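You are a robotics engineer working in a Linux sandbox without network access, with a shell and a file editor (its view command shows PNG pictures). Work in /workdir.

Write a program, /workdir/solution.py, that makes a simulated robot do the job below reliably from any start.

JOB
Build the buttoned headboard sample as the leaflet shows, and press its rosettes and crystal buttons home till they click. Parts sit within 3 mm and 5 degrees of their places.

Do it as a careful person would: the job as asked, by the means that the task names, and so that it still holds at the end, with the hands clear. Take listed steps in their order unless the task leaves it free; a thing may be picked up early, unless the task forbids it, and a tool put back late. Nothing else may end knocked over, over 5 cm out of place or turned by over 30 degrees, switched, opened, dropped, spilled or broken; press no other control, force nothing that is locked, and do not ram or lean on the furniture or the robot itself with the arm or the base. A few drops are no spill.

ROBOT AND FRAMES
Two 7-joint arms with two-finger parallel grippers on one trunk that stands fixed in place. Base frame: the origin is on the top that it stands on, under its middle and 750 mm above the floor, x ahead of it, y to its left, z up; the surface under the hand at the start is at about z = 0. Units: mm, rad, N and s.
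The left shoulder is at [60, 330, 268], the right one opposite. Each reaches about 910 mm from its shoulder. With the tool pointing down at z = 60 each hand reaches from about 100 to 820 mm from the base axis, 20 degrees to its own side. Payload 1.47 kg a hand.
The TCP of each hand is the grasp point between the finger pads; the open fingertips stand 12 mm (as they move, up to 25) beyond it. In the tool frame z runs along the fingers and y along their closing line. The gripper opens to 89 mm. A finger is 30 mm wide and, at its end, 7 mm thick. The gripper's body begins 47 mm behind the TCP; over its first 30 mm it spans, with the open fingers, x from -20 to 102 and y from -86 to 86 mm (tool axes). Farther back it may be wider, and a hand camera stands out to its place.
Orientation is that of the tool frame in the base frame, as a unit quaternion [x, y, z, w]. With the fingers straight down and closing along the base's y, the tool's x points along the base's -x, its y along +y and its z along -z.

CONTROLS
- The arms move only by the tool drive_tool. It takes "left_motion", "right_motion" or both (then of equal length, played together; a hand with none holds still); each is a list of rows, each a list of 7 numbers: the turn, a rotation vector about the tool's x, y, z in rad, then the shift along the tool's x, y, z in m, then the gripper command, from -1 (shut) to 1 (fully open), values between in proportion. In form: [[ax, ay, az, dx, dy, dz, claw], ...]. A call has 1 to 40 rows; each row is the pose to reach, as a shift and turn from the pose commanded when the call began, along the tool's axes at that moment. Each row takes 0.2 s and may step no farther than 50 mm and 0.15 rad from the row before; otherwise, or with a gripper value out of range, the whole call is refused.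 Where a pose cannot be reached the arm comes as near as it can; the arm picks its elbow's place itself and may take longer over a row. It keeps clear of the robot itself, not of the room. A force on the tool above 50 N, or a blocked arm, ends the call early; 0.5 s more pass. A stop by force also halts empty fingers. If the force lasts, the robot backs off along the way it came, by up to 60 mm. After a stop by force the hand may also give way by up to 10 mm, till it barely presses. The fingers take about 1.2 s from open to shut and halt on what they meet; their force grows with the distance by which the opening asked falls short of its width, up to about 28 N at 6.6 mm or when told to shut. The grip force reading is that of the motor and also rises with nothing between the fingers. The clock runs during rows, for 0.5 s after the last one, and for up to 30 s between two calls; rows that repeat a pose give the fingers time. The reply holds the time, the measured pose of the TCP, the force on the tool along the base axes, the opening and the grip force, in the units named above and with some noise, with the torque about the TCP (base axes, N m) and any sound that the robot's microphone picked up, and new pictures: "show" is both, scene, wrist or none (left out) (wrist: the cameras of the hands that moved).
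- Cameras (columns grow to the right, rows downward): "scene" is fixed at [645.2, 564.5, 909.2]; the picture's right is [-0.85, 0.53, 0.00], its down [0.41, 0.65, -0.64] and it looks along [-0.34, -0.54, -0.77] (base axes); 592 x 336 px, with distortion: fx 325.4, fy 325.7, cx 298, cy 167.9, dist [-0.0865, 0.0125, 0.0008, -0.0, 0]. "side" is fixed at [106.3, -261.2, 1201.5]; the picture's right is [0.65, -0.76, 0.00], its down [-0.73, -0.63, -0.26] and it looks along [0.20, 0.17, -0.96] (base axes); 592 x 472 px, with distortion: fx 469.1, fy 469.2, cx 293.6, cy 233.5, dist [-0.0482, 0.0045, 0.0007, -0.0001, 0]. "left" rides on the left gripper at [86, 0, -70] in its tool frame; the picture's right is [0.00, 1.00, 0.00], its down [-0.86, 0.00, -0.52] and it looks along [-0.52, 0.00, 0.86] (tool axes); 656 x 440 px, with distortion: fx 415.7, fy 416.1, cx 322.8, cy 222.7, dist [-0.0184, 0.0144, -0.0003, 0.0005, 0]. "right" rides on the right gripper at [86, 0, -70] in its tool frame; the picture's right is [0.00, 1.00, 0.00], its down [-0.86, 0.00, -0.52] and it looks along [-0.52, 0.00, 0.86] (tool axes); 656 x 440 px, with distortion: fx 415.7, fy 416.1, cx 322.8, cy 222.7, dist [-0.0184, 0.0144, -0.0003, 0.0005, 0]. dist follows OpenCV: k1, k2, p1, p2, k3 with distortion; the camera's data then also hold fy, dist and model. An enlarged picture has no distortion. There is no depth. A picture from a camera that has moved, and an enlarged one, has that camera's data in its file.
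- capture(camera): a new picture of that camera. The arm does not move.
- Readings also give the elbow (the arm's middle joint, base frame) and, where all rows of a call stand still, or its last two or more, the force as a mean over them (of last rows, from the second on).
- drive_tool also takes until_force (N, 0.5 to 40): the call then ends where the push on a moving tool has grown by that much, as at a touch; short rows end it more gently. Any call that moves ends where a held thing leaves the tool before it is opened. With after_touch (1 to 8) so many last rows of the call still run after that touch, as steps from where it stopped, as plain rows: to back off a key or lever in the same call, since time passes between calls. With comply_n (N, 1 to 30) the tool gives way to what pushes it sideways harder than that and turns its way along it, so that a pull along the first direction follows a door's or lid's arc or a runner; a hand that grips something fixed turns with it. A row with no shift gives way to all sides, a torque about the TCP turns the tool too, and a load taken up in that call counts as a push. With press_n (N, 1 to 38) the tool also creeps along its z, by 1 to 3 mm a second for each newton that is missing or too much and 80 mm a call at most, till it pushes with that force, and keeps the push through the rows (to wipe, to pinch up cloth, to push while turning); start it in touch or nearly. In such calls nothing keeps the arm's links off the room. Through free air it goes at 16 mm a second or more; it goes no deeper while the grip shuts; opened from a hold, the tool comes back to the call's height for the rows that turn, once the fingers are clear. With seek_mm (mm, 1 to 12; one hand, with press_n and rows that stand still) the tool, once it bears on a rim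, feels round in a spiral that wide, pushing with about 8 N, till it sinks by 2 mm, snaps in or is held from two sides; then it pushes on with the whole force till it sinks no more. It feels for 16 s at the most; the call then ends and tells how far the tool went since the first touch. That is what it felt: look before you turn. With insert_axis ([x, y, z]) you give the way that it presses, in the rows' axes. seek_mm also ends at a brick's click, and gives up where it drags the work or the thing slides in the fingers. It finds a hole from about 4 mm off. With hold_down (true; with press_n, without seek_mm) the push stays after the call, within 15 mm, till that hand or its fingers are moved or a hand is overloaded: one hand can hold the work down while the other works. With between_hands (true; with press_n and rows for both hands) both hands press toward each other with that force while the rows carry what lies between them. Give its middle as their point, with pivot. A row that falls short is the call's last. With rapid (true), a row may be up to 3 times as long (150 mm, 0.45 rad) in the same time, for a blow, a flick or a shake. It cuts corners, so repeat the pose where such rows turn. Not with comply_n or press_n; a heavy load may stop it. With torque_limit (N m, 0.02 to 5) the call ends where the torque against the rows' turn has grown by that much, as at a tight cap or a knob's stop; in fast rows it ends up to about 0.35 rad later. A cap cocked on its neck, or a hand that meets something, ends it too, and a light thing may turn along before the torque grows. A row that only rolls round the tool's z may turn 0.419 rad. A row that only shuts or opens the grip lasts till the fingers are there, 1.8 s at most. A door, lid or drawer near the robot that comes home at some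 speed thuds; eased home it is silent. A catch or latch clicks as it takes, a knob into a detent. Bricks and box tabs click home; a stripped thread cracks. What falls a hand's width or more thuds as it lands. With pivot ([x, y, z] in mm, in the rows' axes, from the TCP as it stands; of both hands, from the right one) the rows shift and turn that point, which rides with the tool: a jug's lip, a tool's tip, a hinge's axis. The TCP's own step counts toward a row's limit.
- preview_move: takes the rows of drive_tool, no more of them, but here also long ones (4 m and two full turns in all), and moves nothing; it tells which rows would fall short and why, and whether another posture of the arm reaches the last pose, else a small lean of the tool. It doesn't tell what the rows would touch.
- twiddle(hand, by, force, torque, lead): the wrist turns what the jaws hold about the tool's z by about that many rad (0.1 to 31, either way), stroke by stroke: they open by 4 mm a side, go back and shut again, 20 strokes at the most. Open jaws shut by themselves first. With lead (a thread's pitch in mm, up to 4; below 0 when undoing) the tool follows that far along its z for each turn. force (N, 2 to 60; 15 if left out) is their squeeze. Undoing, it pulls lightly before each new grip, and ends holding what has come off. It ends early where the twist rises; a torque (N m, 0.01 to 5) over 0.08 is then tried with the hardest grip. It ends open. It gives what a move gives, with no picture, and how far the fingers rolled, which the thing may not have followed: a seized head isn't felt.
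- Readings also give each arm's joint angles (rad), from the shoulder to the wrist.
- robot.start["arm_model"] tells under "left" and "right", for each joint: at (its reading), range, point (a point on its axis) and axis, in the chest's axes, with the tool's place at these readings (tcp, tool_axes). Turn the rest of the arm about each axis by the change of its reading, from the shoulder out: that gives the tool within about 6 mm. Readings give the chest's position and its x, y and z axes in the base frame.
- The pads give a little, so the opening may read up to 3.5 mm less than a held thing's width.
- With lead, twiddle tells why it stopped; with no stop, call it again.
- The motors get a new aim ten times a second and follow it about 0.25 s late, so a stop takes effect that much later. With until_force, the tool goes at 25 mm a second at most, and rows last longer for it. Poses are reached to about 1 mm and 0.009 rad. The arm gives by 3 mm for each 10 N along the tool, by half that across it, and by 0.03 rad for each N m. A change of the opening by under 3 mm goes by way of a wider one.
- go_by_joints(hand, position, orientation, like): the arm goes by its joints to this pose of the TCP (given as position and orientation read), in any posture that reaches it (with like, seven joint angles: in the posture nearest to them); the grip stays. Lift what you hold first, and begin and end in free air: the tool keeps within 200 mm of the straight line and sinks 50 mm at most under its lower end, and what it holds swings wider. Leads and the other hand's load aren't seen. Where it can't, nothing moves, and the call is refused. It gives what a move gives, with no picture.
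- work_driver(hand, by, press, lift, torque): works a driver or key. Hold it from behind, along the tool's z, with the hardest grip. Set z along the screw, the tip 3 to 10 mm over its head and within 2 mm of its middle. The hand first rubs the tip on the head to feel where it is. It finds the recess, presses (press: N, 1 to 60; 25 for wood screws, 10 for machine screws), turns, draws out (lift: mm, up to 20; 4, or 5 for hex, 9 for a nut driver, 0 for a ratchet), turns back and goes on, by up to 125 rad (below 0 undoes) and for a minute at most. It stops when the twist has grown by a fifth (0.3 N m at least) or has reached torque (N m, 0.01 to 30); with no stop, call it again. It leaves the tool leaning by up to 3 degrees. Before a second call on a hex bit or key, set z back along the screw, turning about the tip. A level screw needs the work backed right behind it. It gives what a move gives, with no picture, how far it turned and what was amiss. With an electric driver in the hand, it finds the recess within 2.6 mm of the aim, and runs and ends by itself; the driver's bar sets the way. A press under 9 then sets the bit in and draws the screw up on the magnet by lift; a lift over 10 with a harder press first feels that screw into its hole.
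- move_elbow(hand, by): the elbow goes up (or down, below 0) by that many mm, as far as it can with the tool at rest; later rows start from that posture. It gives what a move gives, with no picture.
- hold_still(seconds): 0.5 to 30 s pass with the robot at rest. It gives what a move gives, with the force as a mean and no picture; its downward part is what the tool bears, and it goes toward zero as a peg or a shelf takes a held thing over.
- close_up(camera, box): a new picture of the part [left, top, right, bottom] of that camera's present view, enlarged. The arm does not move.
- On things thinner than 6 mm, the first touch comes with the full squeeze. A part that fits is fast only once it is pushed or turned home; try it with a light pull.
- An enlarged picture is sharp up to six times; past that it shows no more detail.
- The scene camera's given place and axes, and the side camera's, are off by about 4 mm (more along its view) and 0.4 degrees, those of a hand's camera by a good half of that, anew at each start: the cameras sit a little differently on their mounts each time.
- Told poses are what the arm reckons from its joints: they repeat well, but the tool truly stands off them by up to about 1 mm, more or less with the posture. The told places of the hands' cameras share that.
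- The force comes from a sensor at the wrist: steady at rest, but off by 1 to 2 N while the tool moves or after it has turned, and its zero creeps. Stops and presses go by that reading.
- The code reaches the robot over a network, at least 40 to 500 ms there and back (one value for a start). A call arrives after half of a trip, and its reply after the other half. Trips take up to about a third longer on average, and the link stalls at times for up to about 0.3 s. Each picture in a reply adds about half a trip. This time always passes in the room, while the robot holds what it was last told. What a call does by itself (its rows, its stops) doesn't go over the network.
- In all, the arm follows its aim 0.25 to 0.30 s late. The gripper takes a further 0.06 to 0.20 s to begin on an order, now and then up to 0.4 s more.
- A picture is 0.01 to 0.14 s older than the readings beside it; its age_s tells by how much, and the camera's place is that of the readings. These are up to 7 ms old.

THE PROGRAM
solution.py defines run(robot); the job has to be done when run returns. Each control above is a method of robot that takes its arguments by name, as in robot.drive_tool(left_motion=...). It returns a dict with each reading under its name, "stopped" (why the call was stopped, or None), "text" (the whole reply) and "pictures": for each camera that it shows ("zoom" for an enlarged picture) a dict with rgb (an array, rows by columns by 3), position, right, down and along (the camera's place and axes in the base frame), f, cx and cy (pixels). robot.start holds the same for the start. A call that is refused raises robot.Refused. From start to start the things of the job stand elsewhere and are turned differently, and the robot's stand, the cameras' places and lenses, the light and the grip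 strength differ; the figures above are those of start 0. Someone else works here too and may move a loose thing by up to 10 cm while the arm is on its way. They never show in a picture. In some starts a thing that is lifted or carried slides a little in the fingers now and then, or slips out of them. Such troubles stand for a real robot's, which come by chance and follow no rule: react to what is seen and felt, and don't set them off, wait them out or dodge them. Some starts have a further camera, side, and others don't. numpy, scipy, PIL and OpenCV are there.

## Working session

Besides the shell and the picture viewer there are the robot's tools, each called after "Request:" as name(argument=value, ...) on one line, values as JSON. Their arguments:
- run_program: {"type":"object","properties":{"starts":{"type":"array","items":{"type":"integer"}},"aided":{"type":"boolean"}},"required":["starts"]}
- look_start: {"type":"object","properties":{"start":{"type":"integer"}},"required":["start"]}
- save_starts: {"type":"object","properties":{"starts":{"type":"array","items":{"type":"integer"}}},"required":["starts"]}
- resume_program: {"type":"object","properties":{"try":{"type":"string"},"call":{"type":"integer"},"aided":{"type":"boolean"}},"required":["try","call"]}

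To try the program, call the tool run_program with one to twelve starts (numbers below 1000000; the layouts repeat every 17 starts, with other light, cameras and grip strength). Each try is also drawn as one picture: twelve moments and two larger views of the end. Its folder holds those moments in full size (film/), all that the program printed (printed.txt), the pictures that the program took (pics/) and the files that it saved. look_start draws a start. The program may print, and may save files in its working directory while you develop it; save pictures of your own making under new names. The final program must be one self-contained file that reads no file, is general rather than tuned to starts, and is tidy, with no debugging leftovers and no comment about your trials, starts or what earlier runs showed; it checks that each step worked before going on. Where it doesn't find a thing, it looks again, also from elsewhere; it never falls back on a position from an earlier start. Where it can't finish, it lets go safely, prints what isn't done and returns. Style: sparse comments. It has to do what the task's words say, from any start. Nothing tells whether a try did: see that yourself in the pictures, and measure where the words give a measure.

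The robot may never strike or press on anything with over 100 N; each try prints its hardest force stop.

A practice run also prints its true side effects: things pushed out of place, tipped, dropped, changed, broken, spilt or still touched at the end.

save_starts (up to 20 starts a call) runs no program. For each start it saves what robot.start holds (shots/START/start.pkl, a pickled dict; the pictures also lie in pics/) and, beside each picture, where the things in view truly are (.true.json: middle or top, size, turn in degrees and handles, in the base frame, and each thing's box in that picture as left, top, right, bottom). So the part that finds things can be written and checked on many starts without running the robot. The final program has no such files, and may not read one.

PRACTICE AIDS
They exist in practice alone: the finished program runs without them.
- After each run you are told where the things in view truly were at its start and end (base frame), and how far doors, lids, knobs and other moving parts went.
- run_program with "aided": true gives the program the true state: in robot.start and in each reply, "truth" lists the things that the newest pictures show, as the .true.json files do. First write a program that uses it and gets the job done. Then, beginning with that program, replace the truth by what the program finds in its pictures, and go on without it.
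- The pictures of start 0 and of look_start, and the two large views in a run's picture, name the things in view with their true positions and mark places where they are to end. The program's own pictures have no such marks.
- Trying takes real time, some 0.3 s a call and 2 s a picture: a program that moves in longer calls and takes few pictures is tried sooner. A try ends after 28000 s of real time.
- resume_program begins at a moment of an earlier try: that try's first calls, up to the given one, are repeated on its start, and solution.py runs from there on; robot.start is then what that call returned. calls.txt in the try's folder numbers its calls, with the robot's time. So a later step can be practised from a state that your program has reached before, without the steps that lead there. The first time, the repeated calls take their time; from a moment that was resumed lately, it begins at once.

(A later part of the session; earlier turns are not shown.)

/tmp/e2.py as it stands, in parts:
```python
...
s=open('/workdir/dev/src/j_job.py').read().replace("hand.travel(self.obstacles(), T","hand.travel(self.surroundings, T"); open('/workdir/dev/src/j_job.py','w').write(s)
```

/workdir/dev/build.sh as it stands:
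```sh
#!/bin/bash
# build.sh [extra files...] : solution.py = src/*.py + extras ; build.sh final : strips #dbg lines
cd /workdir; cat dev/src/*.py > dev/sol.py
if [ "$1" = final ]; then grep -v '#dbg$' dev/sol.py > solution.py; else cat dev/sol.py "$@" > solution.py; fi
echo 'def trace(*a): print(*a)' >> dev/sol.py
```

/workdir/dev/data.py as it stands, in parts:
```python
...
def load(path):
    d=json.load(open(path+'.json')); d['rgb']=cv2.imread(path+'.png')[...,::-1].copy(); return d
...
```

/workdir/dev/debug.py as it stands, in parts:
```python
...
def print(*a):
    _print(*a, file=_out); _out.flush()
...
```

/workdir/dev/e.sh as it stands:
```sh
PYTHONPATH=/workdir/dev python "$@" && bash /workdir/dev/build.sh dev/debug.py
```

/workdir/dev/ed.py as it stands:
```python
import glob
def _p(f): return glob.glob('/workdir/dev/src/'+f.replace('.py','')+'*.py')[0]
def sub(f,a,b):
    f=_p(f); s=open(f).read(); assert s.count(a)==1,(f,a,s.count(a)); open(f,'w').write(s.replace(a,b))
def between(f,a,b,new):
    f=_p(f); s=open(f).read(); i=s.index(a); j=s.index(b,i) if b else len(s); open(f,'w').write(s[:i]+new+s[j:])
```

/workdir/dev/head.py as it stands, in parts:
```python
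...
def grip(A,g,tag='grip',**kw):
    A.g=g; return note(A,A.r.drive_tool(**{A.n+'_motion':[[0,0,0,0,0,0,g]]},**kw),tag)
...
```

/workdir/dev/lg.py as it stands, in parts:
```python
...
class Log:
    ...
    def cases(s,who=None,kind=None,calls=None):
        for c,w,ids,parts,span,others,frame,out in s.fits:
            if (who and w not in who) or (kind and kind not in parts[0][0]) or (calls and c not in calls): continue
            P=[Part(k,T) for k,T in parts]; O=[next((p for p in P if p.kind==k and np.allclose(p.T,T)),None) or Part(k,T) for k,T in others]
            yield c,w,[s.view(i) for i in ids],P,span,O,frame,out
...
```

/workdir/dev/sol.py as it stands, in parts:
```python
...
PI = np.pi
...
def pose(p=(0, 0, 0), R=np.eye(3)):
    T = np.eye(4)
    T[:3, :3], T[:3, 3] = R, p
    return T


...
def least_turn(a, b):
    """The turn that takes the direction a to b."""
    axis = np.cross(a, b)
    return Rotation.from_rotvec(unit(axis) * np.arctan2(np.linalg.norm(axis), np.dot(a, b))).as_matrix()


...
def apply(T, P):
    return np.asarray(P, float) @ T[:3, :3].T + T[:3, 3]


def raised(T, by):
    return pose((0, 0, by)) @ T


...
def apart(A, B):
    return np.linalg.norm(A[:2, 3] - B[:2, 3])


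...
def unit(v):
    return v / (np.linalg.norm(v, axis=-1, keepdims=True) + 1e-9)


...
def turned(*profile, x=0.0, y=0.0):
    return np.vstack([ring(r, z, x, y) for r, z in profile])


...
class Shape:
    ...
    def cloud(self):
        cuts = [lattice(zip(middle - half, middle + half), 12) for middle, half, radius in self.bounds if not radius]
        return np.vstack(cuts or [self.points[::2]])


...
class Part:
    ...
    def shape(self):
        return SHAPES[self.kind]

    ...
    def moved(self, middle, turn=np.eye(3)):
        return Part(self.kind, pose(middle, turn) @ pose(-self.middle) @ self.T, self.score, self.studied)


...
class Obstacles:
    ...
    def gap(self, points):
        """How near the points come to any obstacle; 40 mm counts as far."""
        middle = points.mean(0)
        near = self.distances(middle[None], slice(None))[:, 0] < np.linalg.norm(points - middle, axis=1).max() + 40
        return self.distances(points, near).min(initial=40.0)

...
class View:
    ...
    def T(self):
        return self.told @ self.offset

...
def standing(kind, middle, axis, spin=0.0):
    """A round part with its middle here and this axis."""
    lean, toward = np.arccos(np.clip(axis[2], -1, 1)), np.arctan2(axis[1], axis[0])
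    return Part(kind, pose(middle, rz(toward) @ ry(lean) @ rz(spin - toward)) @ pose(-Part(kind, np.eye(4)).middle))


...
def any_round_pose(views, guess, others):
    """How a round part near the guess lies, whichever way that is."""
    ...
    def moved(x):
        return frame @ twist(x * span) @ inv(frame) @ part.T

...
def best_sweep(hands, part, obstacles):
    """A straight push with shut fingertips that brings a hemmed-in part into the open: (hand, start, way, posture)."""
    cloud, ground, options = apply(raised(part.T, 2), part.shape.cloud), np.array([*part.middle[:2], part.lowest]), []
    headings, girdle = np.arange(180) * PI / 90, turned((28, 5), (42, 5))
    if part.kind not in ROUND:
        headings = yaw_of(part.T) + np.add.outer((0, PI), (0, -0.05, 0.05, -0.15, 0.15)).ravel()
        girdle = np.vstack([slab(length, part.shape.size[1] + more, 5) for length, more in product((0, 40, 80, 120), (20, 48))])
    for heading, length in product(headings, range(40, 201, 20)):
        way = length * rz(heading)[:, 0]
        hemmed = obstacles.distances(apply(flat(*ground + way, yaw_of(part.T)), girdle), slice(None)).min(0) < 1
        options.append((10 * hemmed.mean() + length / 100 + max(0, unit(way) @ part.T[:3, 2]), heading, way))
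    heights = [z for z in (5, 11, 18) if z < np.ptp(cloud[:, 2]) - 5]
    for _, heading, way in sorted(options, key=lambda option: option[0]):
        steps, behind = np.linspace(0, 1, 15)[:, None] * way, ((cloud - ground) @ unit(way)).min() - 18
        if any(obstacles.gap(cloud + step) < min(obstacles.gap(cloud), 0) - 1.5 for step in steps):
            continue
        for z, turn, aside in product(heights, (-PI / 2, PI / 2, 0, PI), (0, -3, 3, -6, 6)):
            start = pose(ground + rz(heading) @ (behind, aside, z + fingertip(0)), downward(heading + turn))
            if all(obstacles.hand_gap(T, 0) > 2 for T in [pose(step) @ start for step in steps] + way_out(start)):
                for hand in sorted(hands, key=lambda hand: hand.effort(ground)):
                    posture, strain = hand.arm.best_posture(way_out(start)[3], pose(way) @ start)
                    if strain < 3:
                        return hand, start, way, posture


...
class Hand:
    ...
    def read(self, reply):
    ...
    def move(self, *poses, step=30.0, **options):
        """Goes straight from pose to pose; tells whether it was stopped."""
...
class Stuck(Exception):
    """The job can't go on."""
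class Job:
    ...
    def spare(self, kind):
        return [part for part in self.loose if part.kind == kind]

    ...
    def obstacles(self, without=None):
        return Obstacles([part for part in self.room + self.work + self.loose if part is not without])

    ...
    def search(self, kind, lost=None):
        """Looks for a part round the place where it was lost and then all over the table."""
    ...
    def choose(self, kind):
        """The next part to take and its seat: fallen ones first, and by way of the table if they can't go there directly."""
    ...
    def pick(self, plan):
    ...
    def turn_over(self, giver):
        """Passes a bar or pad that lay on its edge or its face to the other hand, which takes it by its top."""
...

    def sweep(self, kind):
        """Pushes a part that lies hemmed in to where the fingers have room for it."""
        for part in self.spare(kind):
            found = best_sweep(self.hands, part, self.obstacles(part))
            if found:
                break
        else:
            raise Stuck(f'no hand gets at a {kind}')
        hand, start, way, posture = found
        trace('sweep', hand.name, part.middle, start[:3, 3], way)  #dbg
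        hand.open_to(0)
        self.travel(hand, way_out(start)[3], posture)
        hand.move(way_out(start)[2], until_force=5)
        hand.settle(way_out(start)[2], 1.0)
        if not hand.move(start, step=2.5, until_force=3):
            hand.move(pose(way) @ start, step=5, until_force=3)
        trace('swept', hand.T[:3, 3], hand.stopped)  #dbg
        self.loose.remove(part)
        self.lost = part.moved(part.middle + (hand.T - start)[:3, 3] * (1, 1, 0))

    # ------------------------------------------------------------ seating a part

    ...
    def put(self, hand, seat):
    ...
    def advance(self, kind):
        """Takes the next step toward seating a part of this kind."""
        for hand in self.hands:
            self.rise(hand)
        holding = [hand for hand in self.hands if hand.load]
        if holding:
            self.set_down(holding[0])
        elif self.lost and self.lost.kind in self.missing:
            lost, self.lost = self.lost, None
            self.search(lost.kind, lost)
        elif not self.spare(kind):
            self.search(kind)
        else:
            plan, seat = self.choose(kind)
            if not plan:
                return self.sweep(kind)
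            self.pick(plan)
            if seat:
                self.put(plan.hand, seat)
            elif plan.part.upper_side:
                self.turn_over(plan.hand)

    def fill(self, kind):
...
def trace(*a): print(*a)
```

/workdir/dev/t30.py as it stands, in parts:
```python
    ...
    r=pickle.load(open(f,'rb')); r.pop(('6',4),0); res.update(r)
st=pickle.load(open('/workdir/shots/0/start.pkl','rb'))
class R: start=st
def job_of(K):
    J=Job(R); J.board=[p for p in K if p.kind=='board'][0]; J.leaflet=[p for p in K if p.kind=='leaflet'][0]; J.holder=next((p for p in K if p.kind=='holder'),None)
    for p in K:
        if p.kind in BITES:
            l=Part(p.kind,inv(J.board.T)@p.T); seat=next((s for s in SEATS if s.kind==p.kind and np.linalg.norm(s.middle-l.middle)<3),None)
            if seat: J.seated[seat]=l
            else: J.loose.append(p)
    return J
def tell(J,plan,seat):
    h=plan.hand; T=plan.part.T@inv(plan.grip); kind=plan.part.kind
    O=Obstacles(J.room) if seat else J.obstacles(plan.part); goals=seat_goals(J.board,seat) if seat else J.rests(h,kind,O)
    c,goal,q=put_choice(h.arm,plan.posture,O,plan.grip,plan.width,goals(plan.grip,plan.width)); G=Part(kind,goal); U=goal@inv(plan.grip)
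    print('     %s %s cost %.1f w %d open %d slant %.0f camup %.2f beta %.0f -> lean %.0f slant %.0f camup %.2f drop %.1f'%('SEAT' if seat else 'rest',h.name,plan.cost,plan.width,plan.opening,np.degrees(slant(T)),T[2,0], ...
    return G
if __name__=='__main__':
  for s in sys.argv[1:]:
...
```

```bash
cd /workdir/dev; cat > t36.py <<'EOF'
"""re-run the logged round studies"""
from lg import *
import re,time
np.set_printoptions(precision=1,suppress=True)
for run in sys.argv[1:]:
    L=Log(run); seen=set(); txt=open(f'/workdir/runs/{run}/trace.txt').read()
    for c,w,V,P,span,O,frame,out in L.cases(who=['any_round_pose']):
        if c in seen or len(seen)>=(2 if '025_start22' in run else 8): continue
        seen.add(c); m=re.search(r'\[%d\] study \D+\[([^\]]*)\] (.*)'%c,txt); mid=np.array(m.group(1).split(),float); k='button' if P[0].kind=='crystal' else P[0].kind
        g=standing(k,mid,(0,0,1)); t=time.time()
        p=any_round_pose(V,g,O)
        print(run,c,k,m.group(2)[5:70],'| NOW',p.middle,'lean %.2f low %.1f score %.2f %.0fs'%(p.lean,p.lowest,p.score,time.time()-t),flush=True)
EOF
(timeout 550 python t36.py 025_start31 025_start22 2>&1 | grep -v '^\[' > /tmp/a.txt) & timeout 550 python t36.py 025_start30 025_start33 2>&1 | grep -v '^\[' > /tmp/b.txt; wait; cat /tmp/a.txt /tmp/b.txt
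```

```text
   round [644.8 336.1   9.4] lean 0 match 0.296 share 0.74
   round [644.7 336.1   9.3] lean 14 match 0.282 share 0.66
   round [644.8 336.2   9.4] lean 14 match 0.279 share 0.64
025_start31 85 rosette -> [644.8 336.1   9.4] lean 0.00 low 0.4 score 0.75 True 4 | NOW [644.8 336.1   9.4] lean 0.00 low 0.4 score 0.73 6s
   round [469.4 460.8   9.3] lean 0 match 0.297 share 0.74
   round [469.4 460.8   9.2] lean 14 match 0.280 share 0.62
   round [469.4 461.    9.3] lean 16 match 0.279 share 0.56
025_start31 93 rosette -> [469.4 460.8   9.3] lean 0.00 low 0.2 score 0.77 True 4 | NOW [469.4 460.8   9.3] lean 0.00 low 0.3 score 0.74 6s
   round [311.2  97.2  31.6] lean 96 match 0.157 share 0.43
   round [322.4  97.1  39.2] lean 83 match 0.144 share 0.35
   round [345.4 126.6  23.7] lean 83 match 0.113 share 0.21
025_start31 101 rosette -> [311.2  99.4  31.3] lean 1.67 low 17.1 score 0.30 True 4 | NOW [311.2  97.2  31.6] lean 1.68 low 17.3 score 0.31 5s
   round [ 365.5 -153.2   14.4] lean 96 match 0.131 share 0.31
   round [ 368.8 -162.3   -1.2] lean 69 match 0.149 share 0.33
   round [ 370.  -153.6   46.8] lean 57 match 0.108 share 0.27
025_start31 109 rosette -> [ 364.9 -152.6   11.6] lean 1.66 low -2.6 score 0.21 True 4 | NOW [ 368.8 -162.3   -1.2] lean 1.20 low -17.5 score 0.23 6s
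   round [564.8 239.   39.4] lean 3 match 0.202 share 0.56
   round [564.  238.4  40.3] lean 21 match 0.127 share 0.41
   round [564.6 238.9  39.2] lean 28 match 0.120 share 0.38
025_start31 117 button -> [564.8 239.1  39.4] lean 0.01 low -0.9 score 0.63 True 4 | NOW [564.8 239.   39.4] lean 0.02 low -0.9 score 0.63 24s
   round [412.  453.4   9.5] lean 3 match 0.294 share 0.73
   round [411.9 453.4   9.4] lean 14 match 0.277 share 0.60
   round [411.9 453.7   9.5] lean 16 match 0.279 share 0.53
025_start31 463 rosette -> [412.  453.5   9.5] lean 0.00 low 0.5 score 0.72 True 4 | NOW [412.  453.4   9.5] lean 0.00 low 0.4 score 0.72 6s
   round [335.7 450.5   9.5] lean 0 match 0.296 share 0.73
   round [335.6 450.5   9.4] lean 14 match 0.280 share 0.60
   round [335.7 450.8   9.5] lean 16 match 0.278 share 0.55
025_start31 550 rosette -> [335.7 450.5   9.5] lean 0.01 low 0.4 score 0.75 True 4 | NOW [335.7 450.5   9.5] lean 0.01 low 0.4 score 0.73 6s
   round [309.8  93.2  30.3] lean 126 match 0.154 share 0.55
   round [307.9  93.1  29.2] lean 114 match 0.133 share 0.42
   round [309.6  96.8  38.3] lean 78 match 0.109 share 0.33
025_start31 817 button -> [309.8  93.2  30.3] lean 2.25 low 16.6 score 0.53 True 4 | NOW [309.8  93.2  30.3] lean 2.26 low 16.6 score 0.54 22s
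   round [485.1 100.5  27.4] lean 0 match 0.270 share 0.72
   round [485.1 100.4  27.3] lean 14 match 0.249 share 0.54
   round [485.1 100.4  27.4] lean 16 match 0.252 share 0.54
025_start22 333 rosette -> [485.1 100.4  27.4] lean 0.01 low 18.3 score 0.68 True 4 | NOW [485.1 100.5  27.4] lean 0.01 low 18.3 score 0.69 5s
   round [484.6 101.5  27.7] lean 3 match 0.262 share 0.74
   round [484.4 101.5  27.6] lean 14 match 0.242 share 0.56
   round [484.6 101.4  27.6] lean 14 match 0.242 share 0.70
025_start22 365 rosette -> [484.6 101.4  27.7] lean 0.00 low 18.6 score 0.70 True 4 | NOW [484.6 101.5  27.7] lean 0.00 low 18.6 score 0.70 7s
   round [345.  143.4  51.3] lean 23 match 0.263 share 0.70
   round [345.  143.3  51.3] lean 20 match 0.240 share 0.62
   round [344.1 143.2  51.2] lean 4 match 0.219 share 0.44
025_start30 288 rosette -> [345.  143.4  51.3] lean 0.40 low 37.6 score 0.67 True 4 | NOW [345.  143.4  51.3] lean 0.40 low 37.6 score 0.66 6s
   round [532.3 233.8   9.5] lean 3 match 0.291 share 0.74
   round [532.2 233.8   9.3] lean 14 match 0.277 share 0.63
   round [532.3 233.8   9.4] lean 14 match 0.275 share 0.71
025_start30 349 rosette -> [532.3 233.8   9.4] lean 0.00 low 0.4 score 0.76 True 4 | NOW [532.3 233.8   9.5] lean 0.00 low 0.4 score 0.73 5s
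   round [416.9  94.   47.9] lean 146 match 0.211 share 0.65
   round [417.1  93.9  47.7] lean 39 match 0.151 share 0.40
   round [422.1  93.7  48. ] lean 33 match 0.131 share 0.28
025_start30 570 button -> [417.   94.   47.9] lean 2.56 low 36.3 score 0.73 True 4 | NOW [416.9  94.   47.9] lean 2.56 low 36.3 score 0.74 16s
   round [ 474.  -287.8   14.8] lean 71 match 0.176 share 0.56
   round [ 474.8 -288.9   17.1] lean 49 match 0.123 share 0.34
   round [ 476.7 -285.5    4.2] lean 93 match 0.105 share 0.34
025_start30 608 button -> [ 473.9 -287.8   14.8] lean 1.25 low -0.7 score 0.60 True 4 | NOW [ 474.  -287.8   14.8] lean 1.25 low -0.6 score 0.59 24s
   round [421.8  76.2  53.3] lean 70 match 0.210 share 0.57
   round [423.  78.  53.] lean 55 match 0.127 share 0.40
   round [423.5  74.3  50.8] lean 73 match 0.117 share 0.35
025_start30 730 button -> [421.8  76.2  53.3] lean 1.19 low 35.7 score 0.68 True 4 | NOW [421.8  76.2  53.3] lean 1.19 low 35.6 score 0.66 18s
   round [474.  250.3  15.4] lean 88 match 0.162 share 0.53
   round [474.  250.5  16.3] lean 63 match 0.100 share 0.30
   round [475.8 249.3  19.1] lean 44 match 0.083 share 0.27
025_start30 761 button -> [474.  250.4  15.4] lean 1.56 low 0.4 score 0.55 True 4 | NOW [474.  250.3  15.4] lean 1.56 low 0.4 score 0.53 25s
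   round [275.4 331.5  15.9] lean 70 match 0.165 share 0.47
   round [276.  330.8   9.4] lean 84 match 0.102 share 0.35
   round [276.3 332.5  17. ] lean 48 match 0.103 share 0.34
025_start30 802 button -> [275.4 331.5  15.9] lean 1.24 low 0.2 score 0.46 True 4 | NOW [275.4 331.5  15.9] lean 1.25 low 0.5 score 0.48 21s
   round [ 134.2 -242.5   15.7] lean 69 match 0.141 share 0.47
   round [ 133.8 -243.2   10.9] lean 81 match 0.093 share 0.34
   round [ 141.6 -246.1    0.8] lean 20 match 0.086 share 0.23
025_start30 867 button -> [ 134.2 -242.5   15.7] lean 1.22 low -1.0 score 0.45 True 4 | NOW [ 134.2 -242.5   15.7] lean 1.22 low -1.0 score 0.44 21s
   round [163.8   6.8  39.5] lean 0 match 0.217 share 0.51
   round [163.1   6.2  40.4] lean 27 match 0.153 share 0.39
   round [163.7   8.   40.7] lean 25 match 0.142 share 0.37
025_start33 79 button -> [163.8   6.8  39.5] lean 0.03 low -0.8 score 0.60 True 4 | NOW [163.8   6.8  39.5] lean 0.03 low -0.8 score 0.60 22s
   round [491.4 221.8  45.5] lean 164 match 0.239 share 0.79
   round [492.6 222.   49.9] lean 17 match 0.192 share 0.52
   round [491.5 221.8  45.2] lean 180 match 0.214 share 0.72
025_start33 397 rosette -> [491.3 221.8  45.5] lean 2.82 low 36.4 score 0.71 True 4 | NOW [491.4 221.8  45.5] lean 2.82 low 36.4 score 0.71 5s
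   round [513.1 565.1  13.7] lean 83 match 0.219 share 0.67
   round [513.2 561.   13.6] lean 98 match 0.215 share 0.56
   round [513.6 563.6  15.1] lean 23 match 0.177 share 0.29
025_start33 434 rosette -> [513.1 565.1  13.8] lean 1.47 low -1.0 score 0.60 True 4 | NOW [513.1 565.1  13.7] lean 1.47 low -1.0 score 0.58 5s
   round [361.1 -80.    9.8] lean 163 match 0.231 share 0.74
   round [360.9 -81.2  14.1] lean 10 match 0.190 share 0.44
   round [361.  -81.2  14.1] lean 10 match 0.189 share 0.42
025_start33 532 rosette -> [361.1 -79.9   9.8] lean 2.81 low 0.6 score 0.67 True 4 | NOW [361.1 -80.    9.8] lean 2.81 low 0.6 score 0.65 4s
   round [ 538.5 -222.1    9. ] lean 180 match 0.260 share 0.78
   round [ 539.  -222.2   14. ] lean 16 match 0.206 share 0.34
   round [ 538.5 -222.1   13.7] lean 3 match 0.208 share 0.46
025_start33 573 rosette -> [ 538.5 -222.1    9. ] lean 3.14 low 0.0 score 0.75 True 4 | NOW [ 538.5 -222.1    9. ] lean 3.14 low 0.0 score 0.73 4s
   round [ 536.7 -223.    13.6] lean 85 match 0.213 share 0.62
   round [ 538.8 -226.5   13.6] lean 97 match 0.209 share 0.53
   round [ 538.3 -224.6   14.5] lean 22 match 0.195 share 0.30
025_start33 610 rosette -> [ 536.8 -223.    13.6] lean 1.47 low -1.3 score 0.53 True 4 | NOW [ 536.7 -223.    13.6] lean 1.47 low -1.2 score 0.52 5s
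   round [ 467.9 -224.3    9.5] lean 0 match 0.294 share 0.70
   round [ 467.8 -224.4    9.4] lean 14 match 0.279 share 0.59
   round [ 467.9 -224.     9.4] lean 16 match 0.279 share 0.56
025_start33 647 rosette -> [ 467.9 -224.3    9.5] lean 0.00 low 0.4 score 0.69 True 4 | NOW [ 467.9 -224.3    9.5] lean 0.01 low 0.4 score 0.69 5s
   round [ 465.4 -291.6    9.5] lean 3 match 0.293 share 0.69
   round [ 465.4 -291.6    9.5] lean 8 match 0.285 share 0.70
   round [ 465.2 -291.3    9.8] lean 24 match 0.265 share 0.47
025_start33 677 rosette -> [ 465.4 -291.6    9.5] lean 0.00 low 0.4 score 0.68 True 4 | NOW [ 465.4 -291.6    9.5] lean 0.01 low 0.3 score 0.68 5s
```

```bash
cd /workdir/dev; sed -e "s/if c in seen or len(seen)>=.*: continue/if c in seen or c not in (1054,1072): continue/" t36.py > /tmp/t37.py; cp /tmp/t37.py t37.py; timeout 550 python t37.py 025_start31; grep -n -E "sweep|swept|study button|missed|met some|FORCED" ../runs/025_start30/trace.txt | cut -c1-200
```

```text
   round [303.9 118.7  21.9] lean 136 match 0.135 share 0.58
   round [334.3 114.3  49.7] lean 26 match 0.141 share 0.27
   round [334.4 113.   50.5] lean 14 match 0.145 share 0.29
025_start31 1054 button -> [333.9 115.5  45. ] lean 0.47 low 7.8 score 0.33 True 4 | NOW [303.9 118.7  21.9] lean 2.42 low 9.6 score 0.53 32s
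   round [348.9 138.1   3.9] lean 68 match 0.109 share 0.18
   round [350.4 139.8  45.5] lean 102 match 0.090 share 0.27
   round [348.9 137.8  -1.4] lean 62 match 0.093 share 0.14
025_start31 1072 button -> [334.4 115.6  45.2] lean 0.50 low 8.5 score 0.34 True 4 | NOW [350.4 139.8  45.5] lean 1.78 low 30.2 score 0.20 27s
39:[165] FORCED DROP rail [ 351.4 -389.4  160.4] f 0.00
82:[266] FORCED DROP rosette [341.6 143.3 159.9] f 1.00
106:[329] FORCED DROP rosette [546.2 175.4 159.8] f 0.90
199:[548] FORCED DROP button [332.3 114.2 172.5] f 0.60
208:[570] study button [418.   93.2  40.2] 0.69 -> [417.   94.   47.9] lean 2.56 low 36.3 score 0.73 True 4
224:[608] study button [ 478.  -289.5   10.2] 0.78 -> [ 473.9 -287.8   14.8] lean 1.25 low -0.7 score 0.60 True 4
270:[708] FORCED DROP button [391.6  51.7 160.8] f 0.93
279:[730] study button [419.1  75.   52.2] 0.72 -> [421.8  76.2  53.3] lean 1.19 low 35.7 score 0.68 True 4
286:[741] FORCED DROP button [354.5 257.  160.4] f 0.00
296:[761] study button [473.6 249.9  10.2] 0.58 -> [474.  250.4  15.4] lean 1.56 low 0.4 score 0.55 True 4
311:[802] study button [276.2 332.5  10.2] 0.76 -> [275.4 331.5  15.9] lean 1.24 low 0.2 score 0.46 True 4
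347:[867] study button [ 134.8 -240.4   10.2] 0.64 -> [ 134.2 -242.5   15.7] lean 1.22 low -1.0 score 0.45 True 4
365:[910] study button [ 471.9 -289.9   10.2] 0.74 -> [ 473.7 -287.5   14.6] lean 1.25 low -0.7 score 0.62 True 4
425:[1041] sweep left [421.8  76.2  53.3] [453.7  70.6  77.9] [-118.2   20.8    0. ]
426:[1045] swept [444.7  72.8  78.8] stopped in row 4 (left hand): the force on the tool changed by as much as was asked; the commanded pose now lies on the row's line, as far along as the tool got
433:[1066] study button [414.8  77.4  52.2] 0.74 -> [417.7  76.4  51.9] lean 1.23 low 35.9 score 0.66 True 4
434:[1066] sweep left [417.7  76.4  51.9] [450.   71.8  78.2] [-99.   13.9   0. ]
436:[1072] swept [443.7  72.3  79.2] stopped in row 4 (left hand): the force on the tool changed by as much as was asked; the commanded pose now lies on the row's line, as far along as the tool got
443:[1093] study button [413.4  75.8  52.2] 0.76 -> [415.2  77.   51.9] lean 1.29 low 36.7 score 0.49 True 4
444:[1093] sweep left [415.2  77.   51.9] [447.7  72.4  79. ] [-99.   13.9   0. ]
445:[1099] swept [441.8  72.8  80. ] stopped in row 3 (left hand): the force on the tool changed by as much as was asked; the commanded pose now lies on the row's line, as far along as the tool got
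452:[1120] study button [408.3  79.4  52.2] 0.71 -> [410.4  80.8  52.4] lean 1.25 low 37.1 score 0.66 True 4
453:[1120] sweep left [410.4  80.8  52.4] [442.2  70.3  79.4] [-99.   13.9   0. ]
454:[1126] swept [434.8  72.2  79.4] stopped in row 4 (left hand): the force on the tool changed by as much as was asked; the commanded pose now lies on the row's line, as far along as the tool got
461:[1147] study button [402.1  81.7  52.2] 0.76 -> [403.3  82.6  52.1] lean 1.26 low 36.8 score 0.61 True 4
477:[1183] study button [ 469.5 -286.9   10.2] 0.76 -> [ 470.6 -285.5   15.2] lean 1.23 low -1.1 score 0.56 True 4
```

```bash
cd /workdir/dev; cat > /tmp/e1.py <<'EOF'
from ed import *
sub('j_', '''    def sweep(self, kind):
        """Pushes a part that lies hemmed in to where the fingers have room for it."""
        for part in self.spare(kind):
            found = best_sweep(self.hands, part, self.obstacles(part))
            if found:
                break
        else:
            raise Stuck(f'no hand gets at a {kind}')
        hand, start, way, posture = found
''', '''    def sweep(self, part):
        """Pushes a part that lies hemmed in to where the fingers have room for it; tells whether there was a way."""
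        found = best_sweep(self.hands, part, self.obstacles(part))
        if not found:
            return False
        hand, start, way, posture = found
''')
sub('j_', '''            hand.move(pose(way) @ start, step=5, until_force=3)
''', '''            hand.move(pose(way) @ start, step=5, until_force=5)
''')
sub('j_', '''        self.lost = part.moved(part.middle + (hand.T - start)[:3, 3] * (1, 1, 0))
''', '''        self.lost = part.moved(part.middle + (hand.T - start)[:3, 3] * (1, 1, 0))
        return True
''')
sub('j_', '''            if not plan:
                return self.sweep(kind)
            self.pick(plan)
            if seat:
                self.put(plan.hand, seat)
            elif plan.part.upper_side:
                self.turn_over(plan.hand)
''', '''            stubborn = [part for part in self.spare(kind) if not plan or sum(apart(T, part.T) < 30 for _, T in self.barred) > 3]
            if any(map(self.sweep, stubborn)):
                return
            if not plan:
                raise Stuck(f'no hand gets at a {kind}')
            self.pick(plan)
            if seat:
                self.put(plan.hand, seat)
            elif plan.part.upper_side:
                self.turn_over(plan.hand)
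''')
sub('h_', '''    headings, girdle = np.arange(180) * PI / 90, turned((28, 5), (42, 5))
''', '''    headings, girdle, room = np.arange(180) * PI / 90, turned((28, 5), (42, 5)), obstacles.gap(cloud)
    if room < -8:
        return None
''')
sub('h_', "min(obstacles.gap(cloud), 0) - 1.5", "min(room, 0) - 1.5")
EOF
bash e.sh /tmp/e1.py
cat > t38.py <<'EOF'
"""plan for a logged study: RUN call"""
from lg import *
import re,time
np.set_printoptions(precision=1,suppress=True)
st=pickle.load(open('/workdir/shots/0/start.pkl','rb'))
class R: start=st
src=open('t30.py').read(); exec(src[src.index('def job_of'):src.index("if __name__")])
for a in sys.argv[1:]:
    run,call=a.split(':'); call=int(call); L=Log(run); txt=open(f'/workdir/runs/{run}/trace.txt').read()
    c,w,V,P,span,O,frame,out=next(L.cases(who=['any_round_pose'],calls=[call]))
    m=re.search(r'\[%d\] study \D+\[([^\]]*)\] (.*)'%c,txt); mid=np.array(m.group(1).split(),float); k='button' if P[0].kind=='crystal' else P[0].kind
    p=any_round_pose(V,standing(k,mid,(0,0,1)),O); p.studied=True
    if p.lean<.07: p=p.moved(p.middle,least_turn(p.T[:3,2],(0,0,1)))
    J=job_of(O); J.loose=[q for q in J.loose if q.kind!=k]+[p]; t=time.time()
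    plan,seat=J.choose(k); print(a,p.middle,'lean %.2f'%p.lean,'plan',bool(plan),'%.0fs'%(time.time()-t))
    if plan: tell(J,plan,seat); print(plan.grip[:3,3])
    t=time.time(); s=best_sweep(J.hands,p,J.obstacles(p)); print('  sweep',s and (s[0].name,s[1][:3,3],s[2]),'%.0fs'%(time.time()-t), 'room',J.obstacles(p).gap(apply(raised(p.T,2),p.shape.cloud)))
EOF
timeout 550 python t38.py 025_start22:333 025_start31:1054 025_start31:817 025_start30:730 | grep -v round
```

```text
025_start22:333 [485.1 100.5  27.4] lean 0.00 plan True 1s
     SEAT left cost 1.0 w 28 open 44 slant 0 camup 0.00 beta 0 -> lean 0 slant 0 camup 0.00 drop 2.5 [359.5 135.5]
[ 7.  -0.  28.8]
  sweep ('left', array([517.4, 101.2,  53.7]), array([-58.7, -12.5,   0. ])) 7s room 1.294874849990805
025_start31:1054 [303.9 118.7  21.9] lean 2.42 plan False 5s
  sweep None 25s room -6.626345359108129
025_start31:817 [309.8  93.2  30.3] lean 2.26 plan False 5s
  sweep ('left', array([307.3,  59.6,  58.8]), array([-12.5, 119.3,   0. ])) 0s room -1.2581246556816836
025_start30:730 [421.8  76.2  53.3] lean 1.19 plan False 3s
  sweep ('left', array([453.2,  67.6,  77.8]), array([-118.2,   20.8,    0. ])) 0s room -5.4210543860810105
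```

```bash
cd /workdir/dev; cat > /tmp/e1.py <<'EOF'
from ed import *
sub('h_', '''    heights = [z for z in (5, 11, 18) if z < np.ptp(cloud[:, 2]) - 5]
    for _, heading, way in sorted(options, key=lambda option: option[0]):
        steps, behind = np.linspace(0, 1, 15)[:, None] * way, ((cloud - ground) @ unit(way)).min() - 18
        if any(obstacles.gap(cloud + step) < min(room, 0) - 1.5 for step in steps):
            continue
''', '''    heights = [z for z in (5, 11, 18, 28) if z < np.ptp(cloud[:, 2]) - 5]
    for nudge, (_, heading, way) in product((False, True), sorted(options, key=lambda option: option[0])):
        steps, behind = np.linspace(0, 1, 15)[:, None] * way, ((cloud - ground) @ unit(way)).min() - 18
        if way @ way > 50 ** 2 if nudge else any(obstacles.gap(cloud + step) < min(room, 0) - 1.5 for step in steps):
            continue
''')
sub('h_', '''    """A straight push with shut fingertips that brings a hemmed-in part into the open: (hand, start, way, posture)."""''',
'''    """A straight push with shut fingertips that brings a hemmed-in part into the open, or else stirs it: (hand, start, way, posture)."""''')
sub('h_', "    if room < -8:", "    if room < -9:")
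EOF
bash e.sh /tmp/e1.py; timeout 550 python t38.py 025_start31:1054 | grep -v round
```

```text
025_start31:1054 [303.9 118.7  21.9] lean 2.42 plan False 5s
  sweep ('left', array([277.5,  98.4,  61.9]), array([53.5, 59.5,  0. ])) 0s room -6.626345359108129
```

```bash
cd /workdir; bash dev/build.sh dev/debug.py dev/x_slip.py
```

```text
(no output)
```

Request:
run_program(starts=[22,34,35,36,37,40], aided=true)

```text
start 22: the program ran to its end; ended at 1193 s after 585 calls; force stops 0; side effects: none; picture: runs/026_start22/film.png
truly, at the start (base frame, mm): plywood backboard middle [454.0, 3.0, 24.0], turned -92.0 degrees; short stile middle [445.0, -195.0, 9.0], turned 0.0 degrees; long rail middle [260.0, -481.0, 9.0], turned -9.0 degrees; short stile middle [553.0, -311.0, 9.0], turned -169.0 degrees; long rail middle [386.0, -393.0, 9.0], turned 1.0 degrees; pink velvet pad middle [367.0, 275.0, 13.0], turned 0.0 degrees; teal velvet pad middle [458.0, 511.0, 13.0], turned 126.0 degrees; teal velvet pad middle [446.0, 316.0, 13.0], turned -179.0 degrees; pink velvet pad middle [660.0, 307.0, 13.0], turned -87.0 degrees; corner rosette middle [111.0, 187.0, 9.0], turned 154.0 degrees; corner rosette middle [549.0, 400.0, 9.0], turned -61.0 degrees; corner rosette middle [196.0, 369.0, 9.0], turned 163.0 degrees; corner rosette middle [221.0, 301.0, 9.0], turned -92.0 degrees; crystal stud button middle [217.0, -87.0, 25.0], turned 150.0 degrees; crystal stud button middle [326.0, -295.0, 25.0], turned 92.0 degrees; crystal stud button middle [189.0, -21.0, 25.0], turned -35.0 degrees
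truly, at the end (base frame, mm): plywood backboard middle [454.0, 3.0, 24.0], turned -92.0 degrees; short stile middle [450.0, -126.0, 27.0], turned -2.0 degrees; long rail middle [355.0, 6.0, 27.0], turned 88.0 degrees; short stile middle [458.0, 133.0, 27.0], turned 178.0 degrees; long rail middle [554.0, 0.0, 27.0], turned 88.0 degrees; pink velvet pad middle [367.0, 275.0, 13.0], turned 0.0 degrees; teal velvet pad middle [458.0, 511.0, 13.0], turned 126.0 degrees; teal velvet pad middle [446.0, 316.0, 13.0], turned -179.0 degrees; pink velvet pad middle [660.0, 307.0, 13.0], turned -87.0 degrees; corner rosette middle [328.0, 84.0, 9.0], turned 115.0 degrees; corner rosette middle [557.0, 129.0, 45.0], turned -33.0 degrees; corner rosette middle [351.0, -123.0, 45.0], turned 18.0 degrees; corner rosette middle [359.0, 135.0, 45.0], turned 159.0 degrees; crystal stud button middle [217.0, -87.0, 25.0], turned 150.0 degrees; crystal stud button middle [326.0, -295.0, 25.0], turned 92.0 degrees; crystal stud button middle [185.0, -29.0, 10.0], turned -28.0 degrees

start 34: the program ran to its end; ended at 2358 s after 1081 calls; force stops 0; side effects: none; picture: runs/026_start34/film.png
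truly, at the start (base frame, mm): plywood backboard middle [479.0, -83.0, 24.0], turned -89.0 degrees; short stile middle [442.0, -285.0, 9.0], turned -3.0 degrees; long rail middle [436.0, -424.0, 9.0], turned -1.0 degrees; short stile middle [427.0, -358.0, 9.0], turned 9.0 degrees; long rail middle [434.0, -528.0, 9.0], turned -171.0 degrees; pink velvet pad middle [347.0, 173.0, 13.0], turned -5.0 degrees; teal velvet pad middle [258.0, 198.0, 13.0], turned -2.0 degrees; teal velvet pad middle [444.0, 176.0, 13.0], turned -4.0 degrees; pink velvet pad middle [552.0, 171.0, 13.0], turned 2.0 degrees; corner rosette middle [367.0, 300.0, 9.0], turned -26.0 degrees; corner rosette middle [633.0, 211.0, 9.0], turned -122.0 degrees; corner rosette middle [450.0, 320.0, 9.0], turned 154.0 degrees; corner rosette middle [222.0, 374.0, 9.0], turned -35.0 degrees; crystal stud button middle [265.0, 74.0, 25.0], turned 54.0 degrees; crystal stud button middle [161.0, -13.0, 25.0], turned 102.0 degrees; crystal stud button middle [184.0, -280.0, 25.0], turned -139.0 degrees
truly, at the end (base frame, mm): plywood backboard middle [479.0, -83.0, 24.0], turned -89.0 degrees; short stile middle [478.0, 47.0, 27.0], turned 1.0 degrees; long rail middle [379.0, -84.0, 27.0], turned 91.0 degrees; short stile middle [480.0, -212.0, 27.0], turned 1.0 degrees; long rail middle [578.0, -82.0, 27.0], turned -89.0 degrees; pink velvet pad middle [480.0, -167.0, 31.0], turned -89.0 degrees; teal velvet pad middle [479.0, -110.0, 31.0], turned -89.0 degrees; teal velvet pad middle [479.0, -54.0, 31.0], turned -89.0 degrees; pink velvet pad middle [479.0, 2.0, 31.0], turned 91.0 degrees; corner rosette middle [579.0, -211.0, 45.0], turned 125.0 degrees; corner rosette middle [577.0, 47.0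, 45.0], turned -91.0 degrees; corner rosette middle [379.0, 45.0, 45.0], turned 125.0 degrees; corner rosette middle [381.0, -213.0, 45.0], turned 142.0 degrees; crystal stud button middle [440.0, 1.0, 31.0], turned 122.0 degrees; crystal stud button middle [441.0, -55.0, 31.0], turned 0.0 degrees; crystal stud button middle [518.0, -167.0, 31.0], turned -141.0 degrees

start 35: the program ran to its end; ended at 752 s after 254 calls; force stops 0; side effects: none; picture: runs/026_start35/film.png
truly, at the start (base frame, mm): plywood backboard middle [465.0, -7.0, 24.0], turned -84.0 degrees; short stile middle [445.0, -195.0, 9.0], turned 0.0 degrees; long rail middle [510.0, -337.0, 9.0], turned 9.0 degrees; short stile middle [393.0, -246.0, 9.0], turned -1.0 degrees; long rail middle [334.0, -417.0, 9.0], turned -1.0 degrees; pink velvet pad middle [350.0, 256.0, 13.0], turned -1.0 degrees; teal velvet pad middle [264.0, 335.0, 13.0], turned 4.0 degrees; teal velvet pad middle [291.0, 509.0, 13.0], turned 62.0 degrees; pink velvet pad middle [562.0, 298.0, 13.0], turned -172.0 degrees; corner rosette middle [420.0, 387.0, 9.0], turned -39.0 degrees; corner rosette middle [85.0, 229.0, 9.0], turned 130.0 degrees; corner rosette middle [473.0, 280.0, 9.0], turned -25.0 degrees; corner rosette middle [612.0, 467.0, 9.0], turned 131.0 degrees; crystal stud button middle [185.0, 133.0, 25.0], turned -115.0 degrees; crystal stud button middle [264.0, 81.0, 25.0], turned -49.0 degrees; crystal stud button middle [145.0, 194.0, 25.0], turned 70.0 degrees
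truly, at the end (base frame, mm): plywood backboard middle [465.0, -7.0, 24.0], turned -84.0 degrees; short stile middle [445.0, -195.0, 9.0], turned 0.0 degrees; long rail middle [510.0, -337.0, 9.0], turned 9.0 degrees; short stile middle [393.0, -246.0, 9.0], turned -1.0 degrees; long rail middle [334.0, -417.0, 9.0], turned -1.0 degrees; pink velvet pad middle [350.0, 256.0, 13.0], turned -1.0 degrees; teal velvet pad middle [264.0, 335.0, 13.0], turned 4.0 degrees; teal velvet pad middle [291.0, 509.0, 13.0], turned 62.0 degrees; pink velvet pad middle [562.0, 298.0, 13.0], turned -172.0 degrees; corner rosette middle [420.0, 387.0, 9.0], turned -39.0 degrees; corner rosette middle [85.0, 229.0, 9.0], turned 130.0 degrees; corner rosette middle [473.0, 280.0, 9.0], turned -25.0 degrees; corner rosette middle [612.0, 467.0, 9.0], turned 131.0 degrees; crystal stud button middle [185.0, 133.0, 25.0], turned -115.0 degrees; crystal stud button middle [264.0, 81.0, 25.0], turned -49.0 degrees; crystal stud button middle [145.0, 194.0, 25.0], turned 70.0 degrees

start 36: the program ran to its end; ended at 2954 s after 1249 calls; force stops 0; side effects: none; picture: runs/026_start36/film.png
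truly, at the start (base frame, mm): plywood backboard middle [373.0, 238.0, 24.0], turned -91.0 degrees; short stile middle [345.0, 55.0, 9.0], turned 0.0 degrees; long rail middle [320.0, -71.0, 9.0], turned 0.0 degrees; short stile middle [404.0, -245.0, 9.0], turned -160.0 degrees; long rail middle [295.0, -123.0, 9.0], turned -1.0 degrees; pink velvet pad middle [288.0, 519.0, 13.0], turned -77.0 degrees; teal velvet pad middle [49.0, 457.0, 13.0], turned -72.0 degrees; teal velvet pad middle [461.0, 745.0, 13.0], turned -77.0 degrees; pink velvet pad middle [439.0, 504.0, 13.0], turned -180.0 degrees; corner rosette middle [277.0, 660.0, 9.0], turned -124.0 degrees; corner rosette middle [601.0, 599.0, 9.0], turned -14.0 degrees; corner rosette middle [249.0, 775.0, 9.0], turned 23.0 degrees; corner rosette middle [533.0, 552.0, 9.0], turned -117.0 degrees; crystal stud button middle [49.0, 551.0, 25.0], turned 25.0 degrees; crystal stud button middle [200.0, 430.0, 25.0], turned -52.0 degrees; crystal stud button middle [205.0, 231.0, 23.0], turned -19.0 degrees
truly, at the end (base frame, mm): plywood backboard middle [373.0, 238.0, 24.0], turned -91.0 degrees; short stile middle [376.0, 368.0, 27.0], turned 179.0 degrees; long rail middle [473.0, 236.0, 27.0], turned 89.0 degrees; short stile middle [370.0, 109.0, 27.0], turned 179.0 degrees; long rail middle [274.0, 241.0, 27.0], turned 89.0 degrees; pink velvet pad middle [371.0, 154.0, 31.0], turned -90.0 degrees; teal velvet pad middle [374.0, 212.0, 31.0], turned -91.0 degrees; teal velvet pad middle [374.0, 268.0, 31.0], turned 89.0 degrees; pink velvet pad middle [375.0, 324.0, 31.0], turned 89.0 degrees; corner rosette middle [277.0, 370.0, 45.0], turned -68.0 degrees; corner rosette middle [469.0, 107.0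, 45.0], turned 125.0 degrees; corner rosette middle [272.0, 112.0, 45.0], turned -127.0 degrees; corner rosette middle [475.0, 365.0, 45.0], turned -86.0 degrees; crystal stud button middle [413.0, 322.0, 31.0], turned 59.0 degrees; crystal stud button middle [337.0, 324.0, 31.0], turned 30.0 degrees; crystal stud button middle [336.0, 267.0, 31.0], turned 178.0 degrees

start 37: the program ran to its end; ended at 4284 s after 1288 calls; force stops 0; side effects: none; picture: runs/026_start37/film.png
truly, at the start (base frame, mm): plywood backboard middle [390.0, 145.0, 24.0], turned -88.0 degrees; short stile middle [399.0, -83.0, 9.0], turned 0.0 degrees; long rail middle [348.0, -336.0, 9.0], turned 13.0 degrees; short stile middle [404.0, -136.0, 9.0], turned 180.0 degrees; long rail middle [341.0, -215.0, 9.0], turned -176.0 degrees; pink velvet pad middle [320.0, 400.0, 13.0], turned 1.0 degrees; teal velvet pad middle [46.0, 472.0, 13.0], turned -177.0 degrees; teal velvet pad middle [403.0, 422.0, 13.0], turned 5.0 degrees; pink velvet pad middle [571.0, 518.0, 13.0], turned 170.0 degrees; corner rosette middle [223.0, 364.0, 9.0], turned 43.0 degrees; corner rosette middle [482.0, 511.0, 9.0], turned 37.0 degrees; corner rosette middle [483.0, 370.0, 9.0], turned 127.0 degrees; corner rosette middle [244.0, 511.0, 9.0], turned -2.0 degrees; crystal stud button middle [160.0, 393.0, 25.0], turned -52.0 degrees; crystal stud button middle [148.0, 176.0, 25.0], turned 40.0 degrees; crystal stud button middle [230.0, 196.0, 31.0], turned 90.0 degrees
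truly, at the end (base frame, mm): plywood backboard middle [391.0, 144.0, 24.0], turned -88.0 degrees; short stile middle [388.0, 274.0, 27.0], turned 2.0 degrees; long rail middle [291.0, 141.0, 27.0], turned -88.0 degrees; short stile middle [395.0, 15.0, 27.0], turned -178.0 degrees; long rail middle [490.0, 146.0, 27.0], turned -88.0 degrees; pink velvet pad middle [388.0, 229.0, 31.0], turned 91.0 degrees; teal velvet pad middle [391.0, 116.0, 31.0], turned 91.0 degrees; teal velvet pad middle [389.0, 172.0, 31.0], turned 91.0 degrees; pink velvet pad middle [394.0, 59.0, 31.0], turned 92.0 degrees; corner rosette middle [295.0, 12.0, 45.0], turned 8.0 degrees; corner rosette middle [486.0, 276.0, 45.0], turned -156.0 degrees; corner rosette middle [493.0, 18.0, 45.0], turned -82.0 degrees; corner rosette middle [288.0, 270.0, 45.0], turned -31.0 degrees; crystal stud button middle [426.0, 230.0, 31.0], turned -61.0 degrees; crystal stud button middle [352.0, 171.0, 31.0], turned -27.0 degrees; crystal stud button middle [428.0, 173.0, 31.0], turned 31.0 degrees

start 40: the program ran to its end; ended at 3275 s after 1387 calls; force stops 0; side effects: none; picture: runs/026_start40/film.png
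truly, at the start (base frame, mm): plywood backboard middle [468.0, 5.0, 24.0], turned -95.0 degrees; short stile middle [445.0, -193.0, 9.0], turned -6.0 degrees; long rail middle [310.0, -324.0, 9.0], turned 175.0 degrees; short stile middle [445.0, -258.0, 9.0], turned 0.0 degrees; long rail middle [470.0, -418.0, 9.0], turned -14.0 degrees; pink velvet pad middle [373.0, 259.0, 13.0], turned 4.0 degrees; teal velvet pad middle [283.0, 283.0, 13.0], turned -4.0 degrees; teal velvet pad middle [472.0, 290.0, 13.0], turned 1.0 degrees; pink velvet pad middle [409.0, 451.0, 13.0], turned -104.0 degrees; corner rosette middle [598.0, 236.0, 9.0], turned 152.0 degrees; corner rosette middle [238.0, 449.0, 9.0], turned -121.0 degrees; corner rosette middle [549.0, 399.0, 9.0], turned 55.0 degrees; corner rosette middle [605.0, 384.0, 9.0], turned -5.0 degrees; crystal stud button middle [143.0, 189.0, 25.0], turned -10.0 degrees; crystal stud button middle [197.0, 201.0, 25.0], turned -24.0 degrees; crystal stud button middle [282.0, 137.0, 31.0], turned 86.0 degrees
truly, at the end (base frame, mm): plywood backboard middle [464.0, 9.0, 24.0], turned -95.0 degrees; short stile middle [476.0, 137.0, 27.0], turned -5.0 degrees; long rail middle [365.0, 18.0, 27.0], turned -95.0 degrees; short stile middle [452.0, -120.0, 27.0], turned -5.0 degrees; long rail middle [563.0, -1.0, 27.0], turned 85.0 degrees; pink velvet pad middle [458.0, -76.0, 31.0], turned 85.0 degrees; teal velvet pad middle [462.0, -20.0, 31.0], turned -95.0 degrees; teal velvet pad middle [466.0, 37.0, 31.0], turned -95.0 degrees; pink velvet pad middle [473.0, 93.0, 31.0], turned -95.0 degrees; corner rosette middle [575.0, 128.0, 45.0], turned 44.0 degrees; corner rosette middle [354.0, -111.0, 45.0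], turned -5.0 degrees; corner rosette middle [378.0, 146.0, 45.0], turned 20.0 degrees; corner rosette middle [551.0, -129.0, 45.0], turned -113.0 degrees; crystal stud button middle [505.0, 33.0, 31.0], turned -5.0 degrees; crystal stud button middle [510.0, 89.0, 31.0], turned -60.0 degrees; crystal stud button middle [434.0, 96.0, 31.0], turned 56.0 degrees
```

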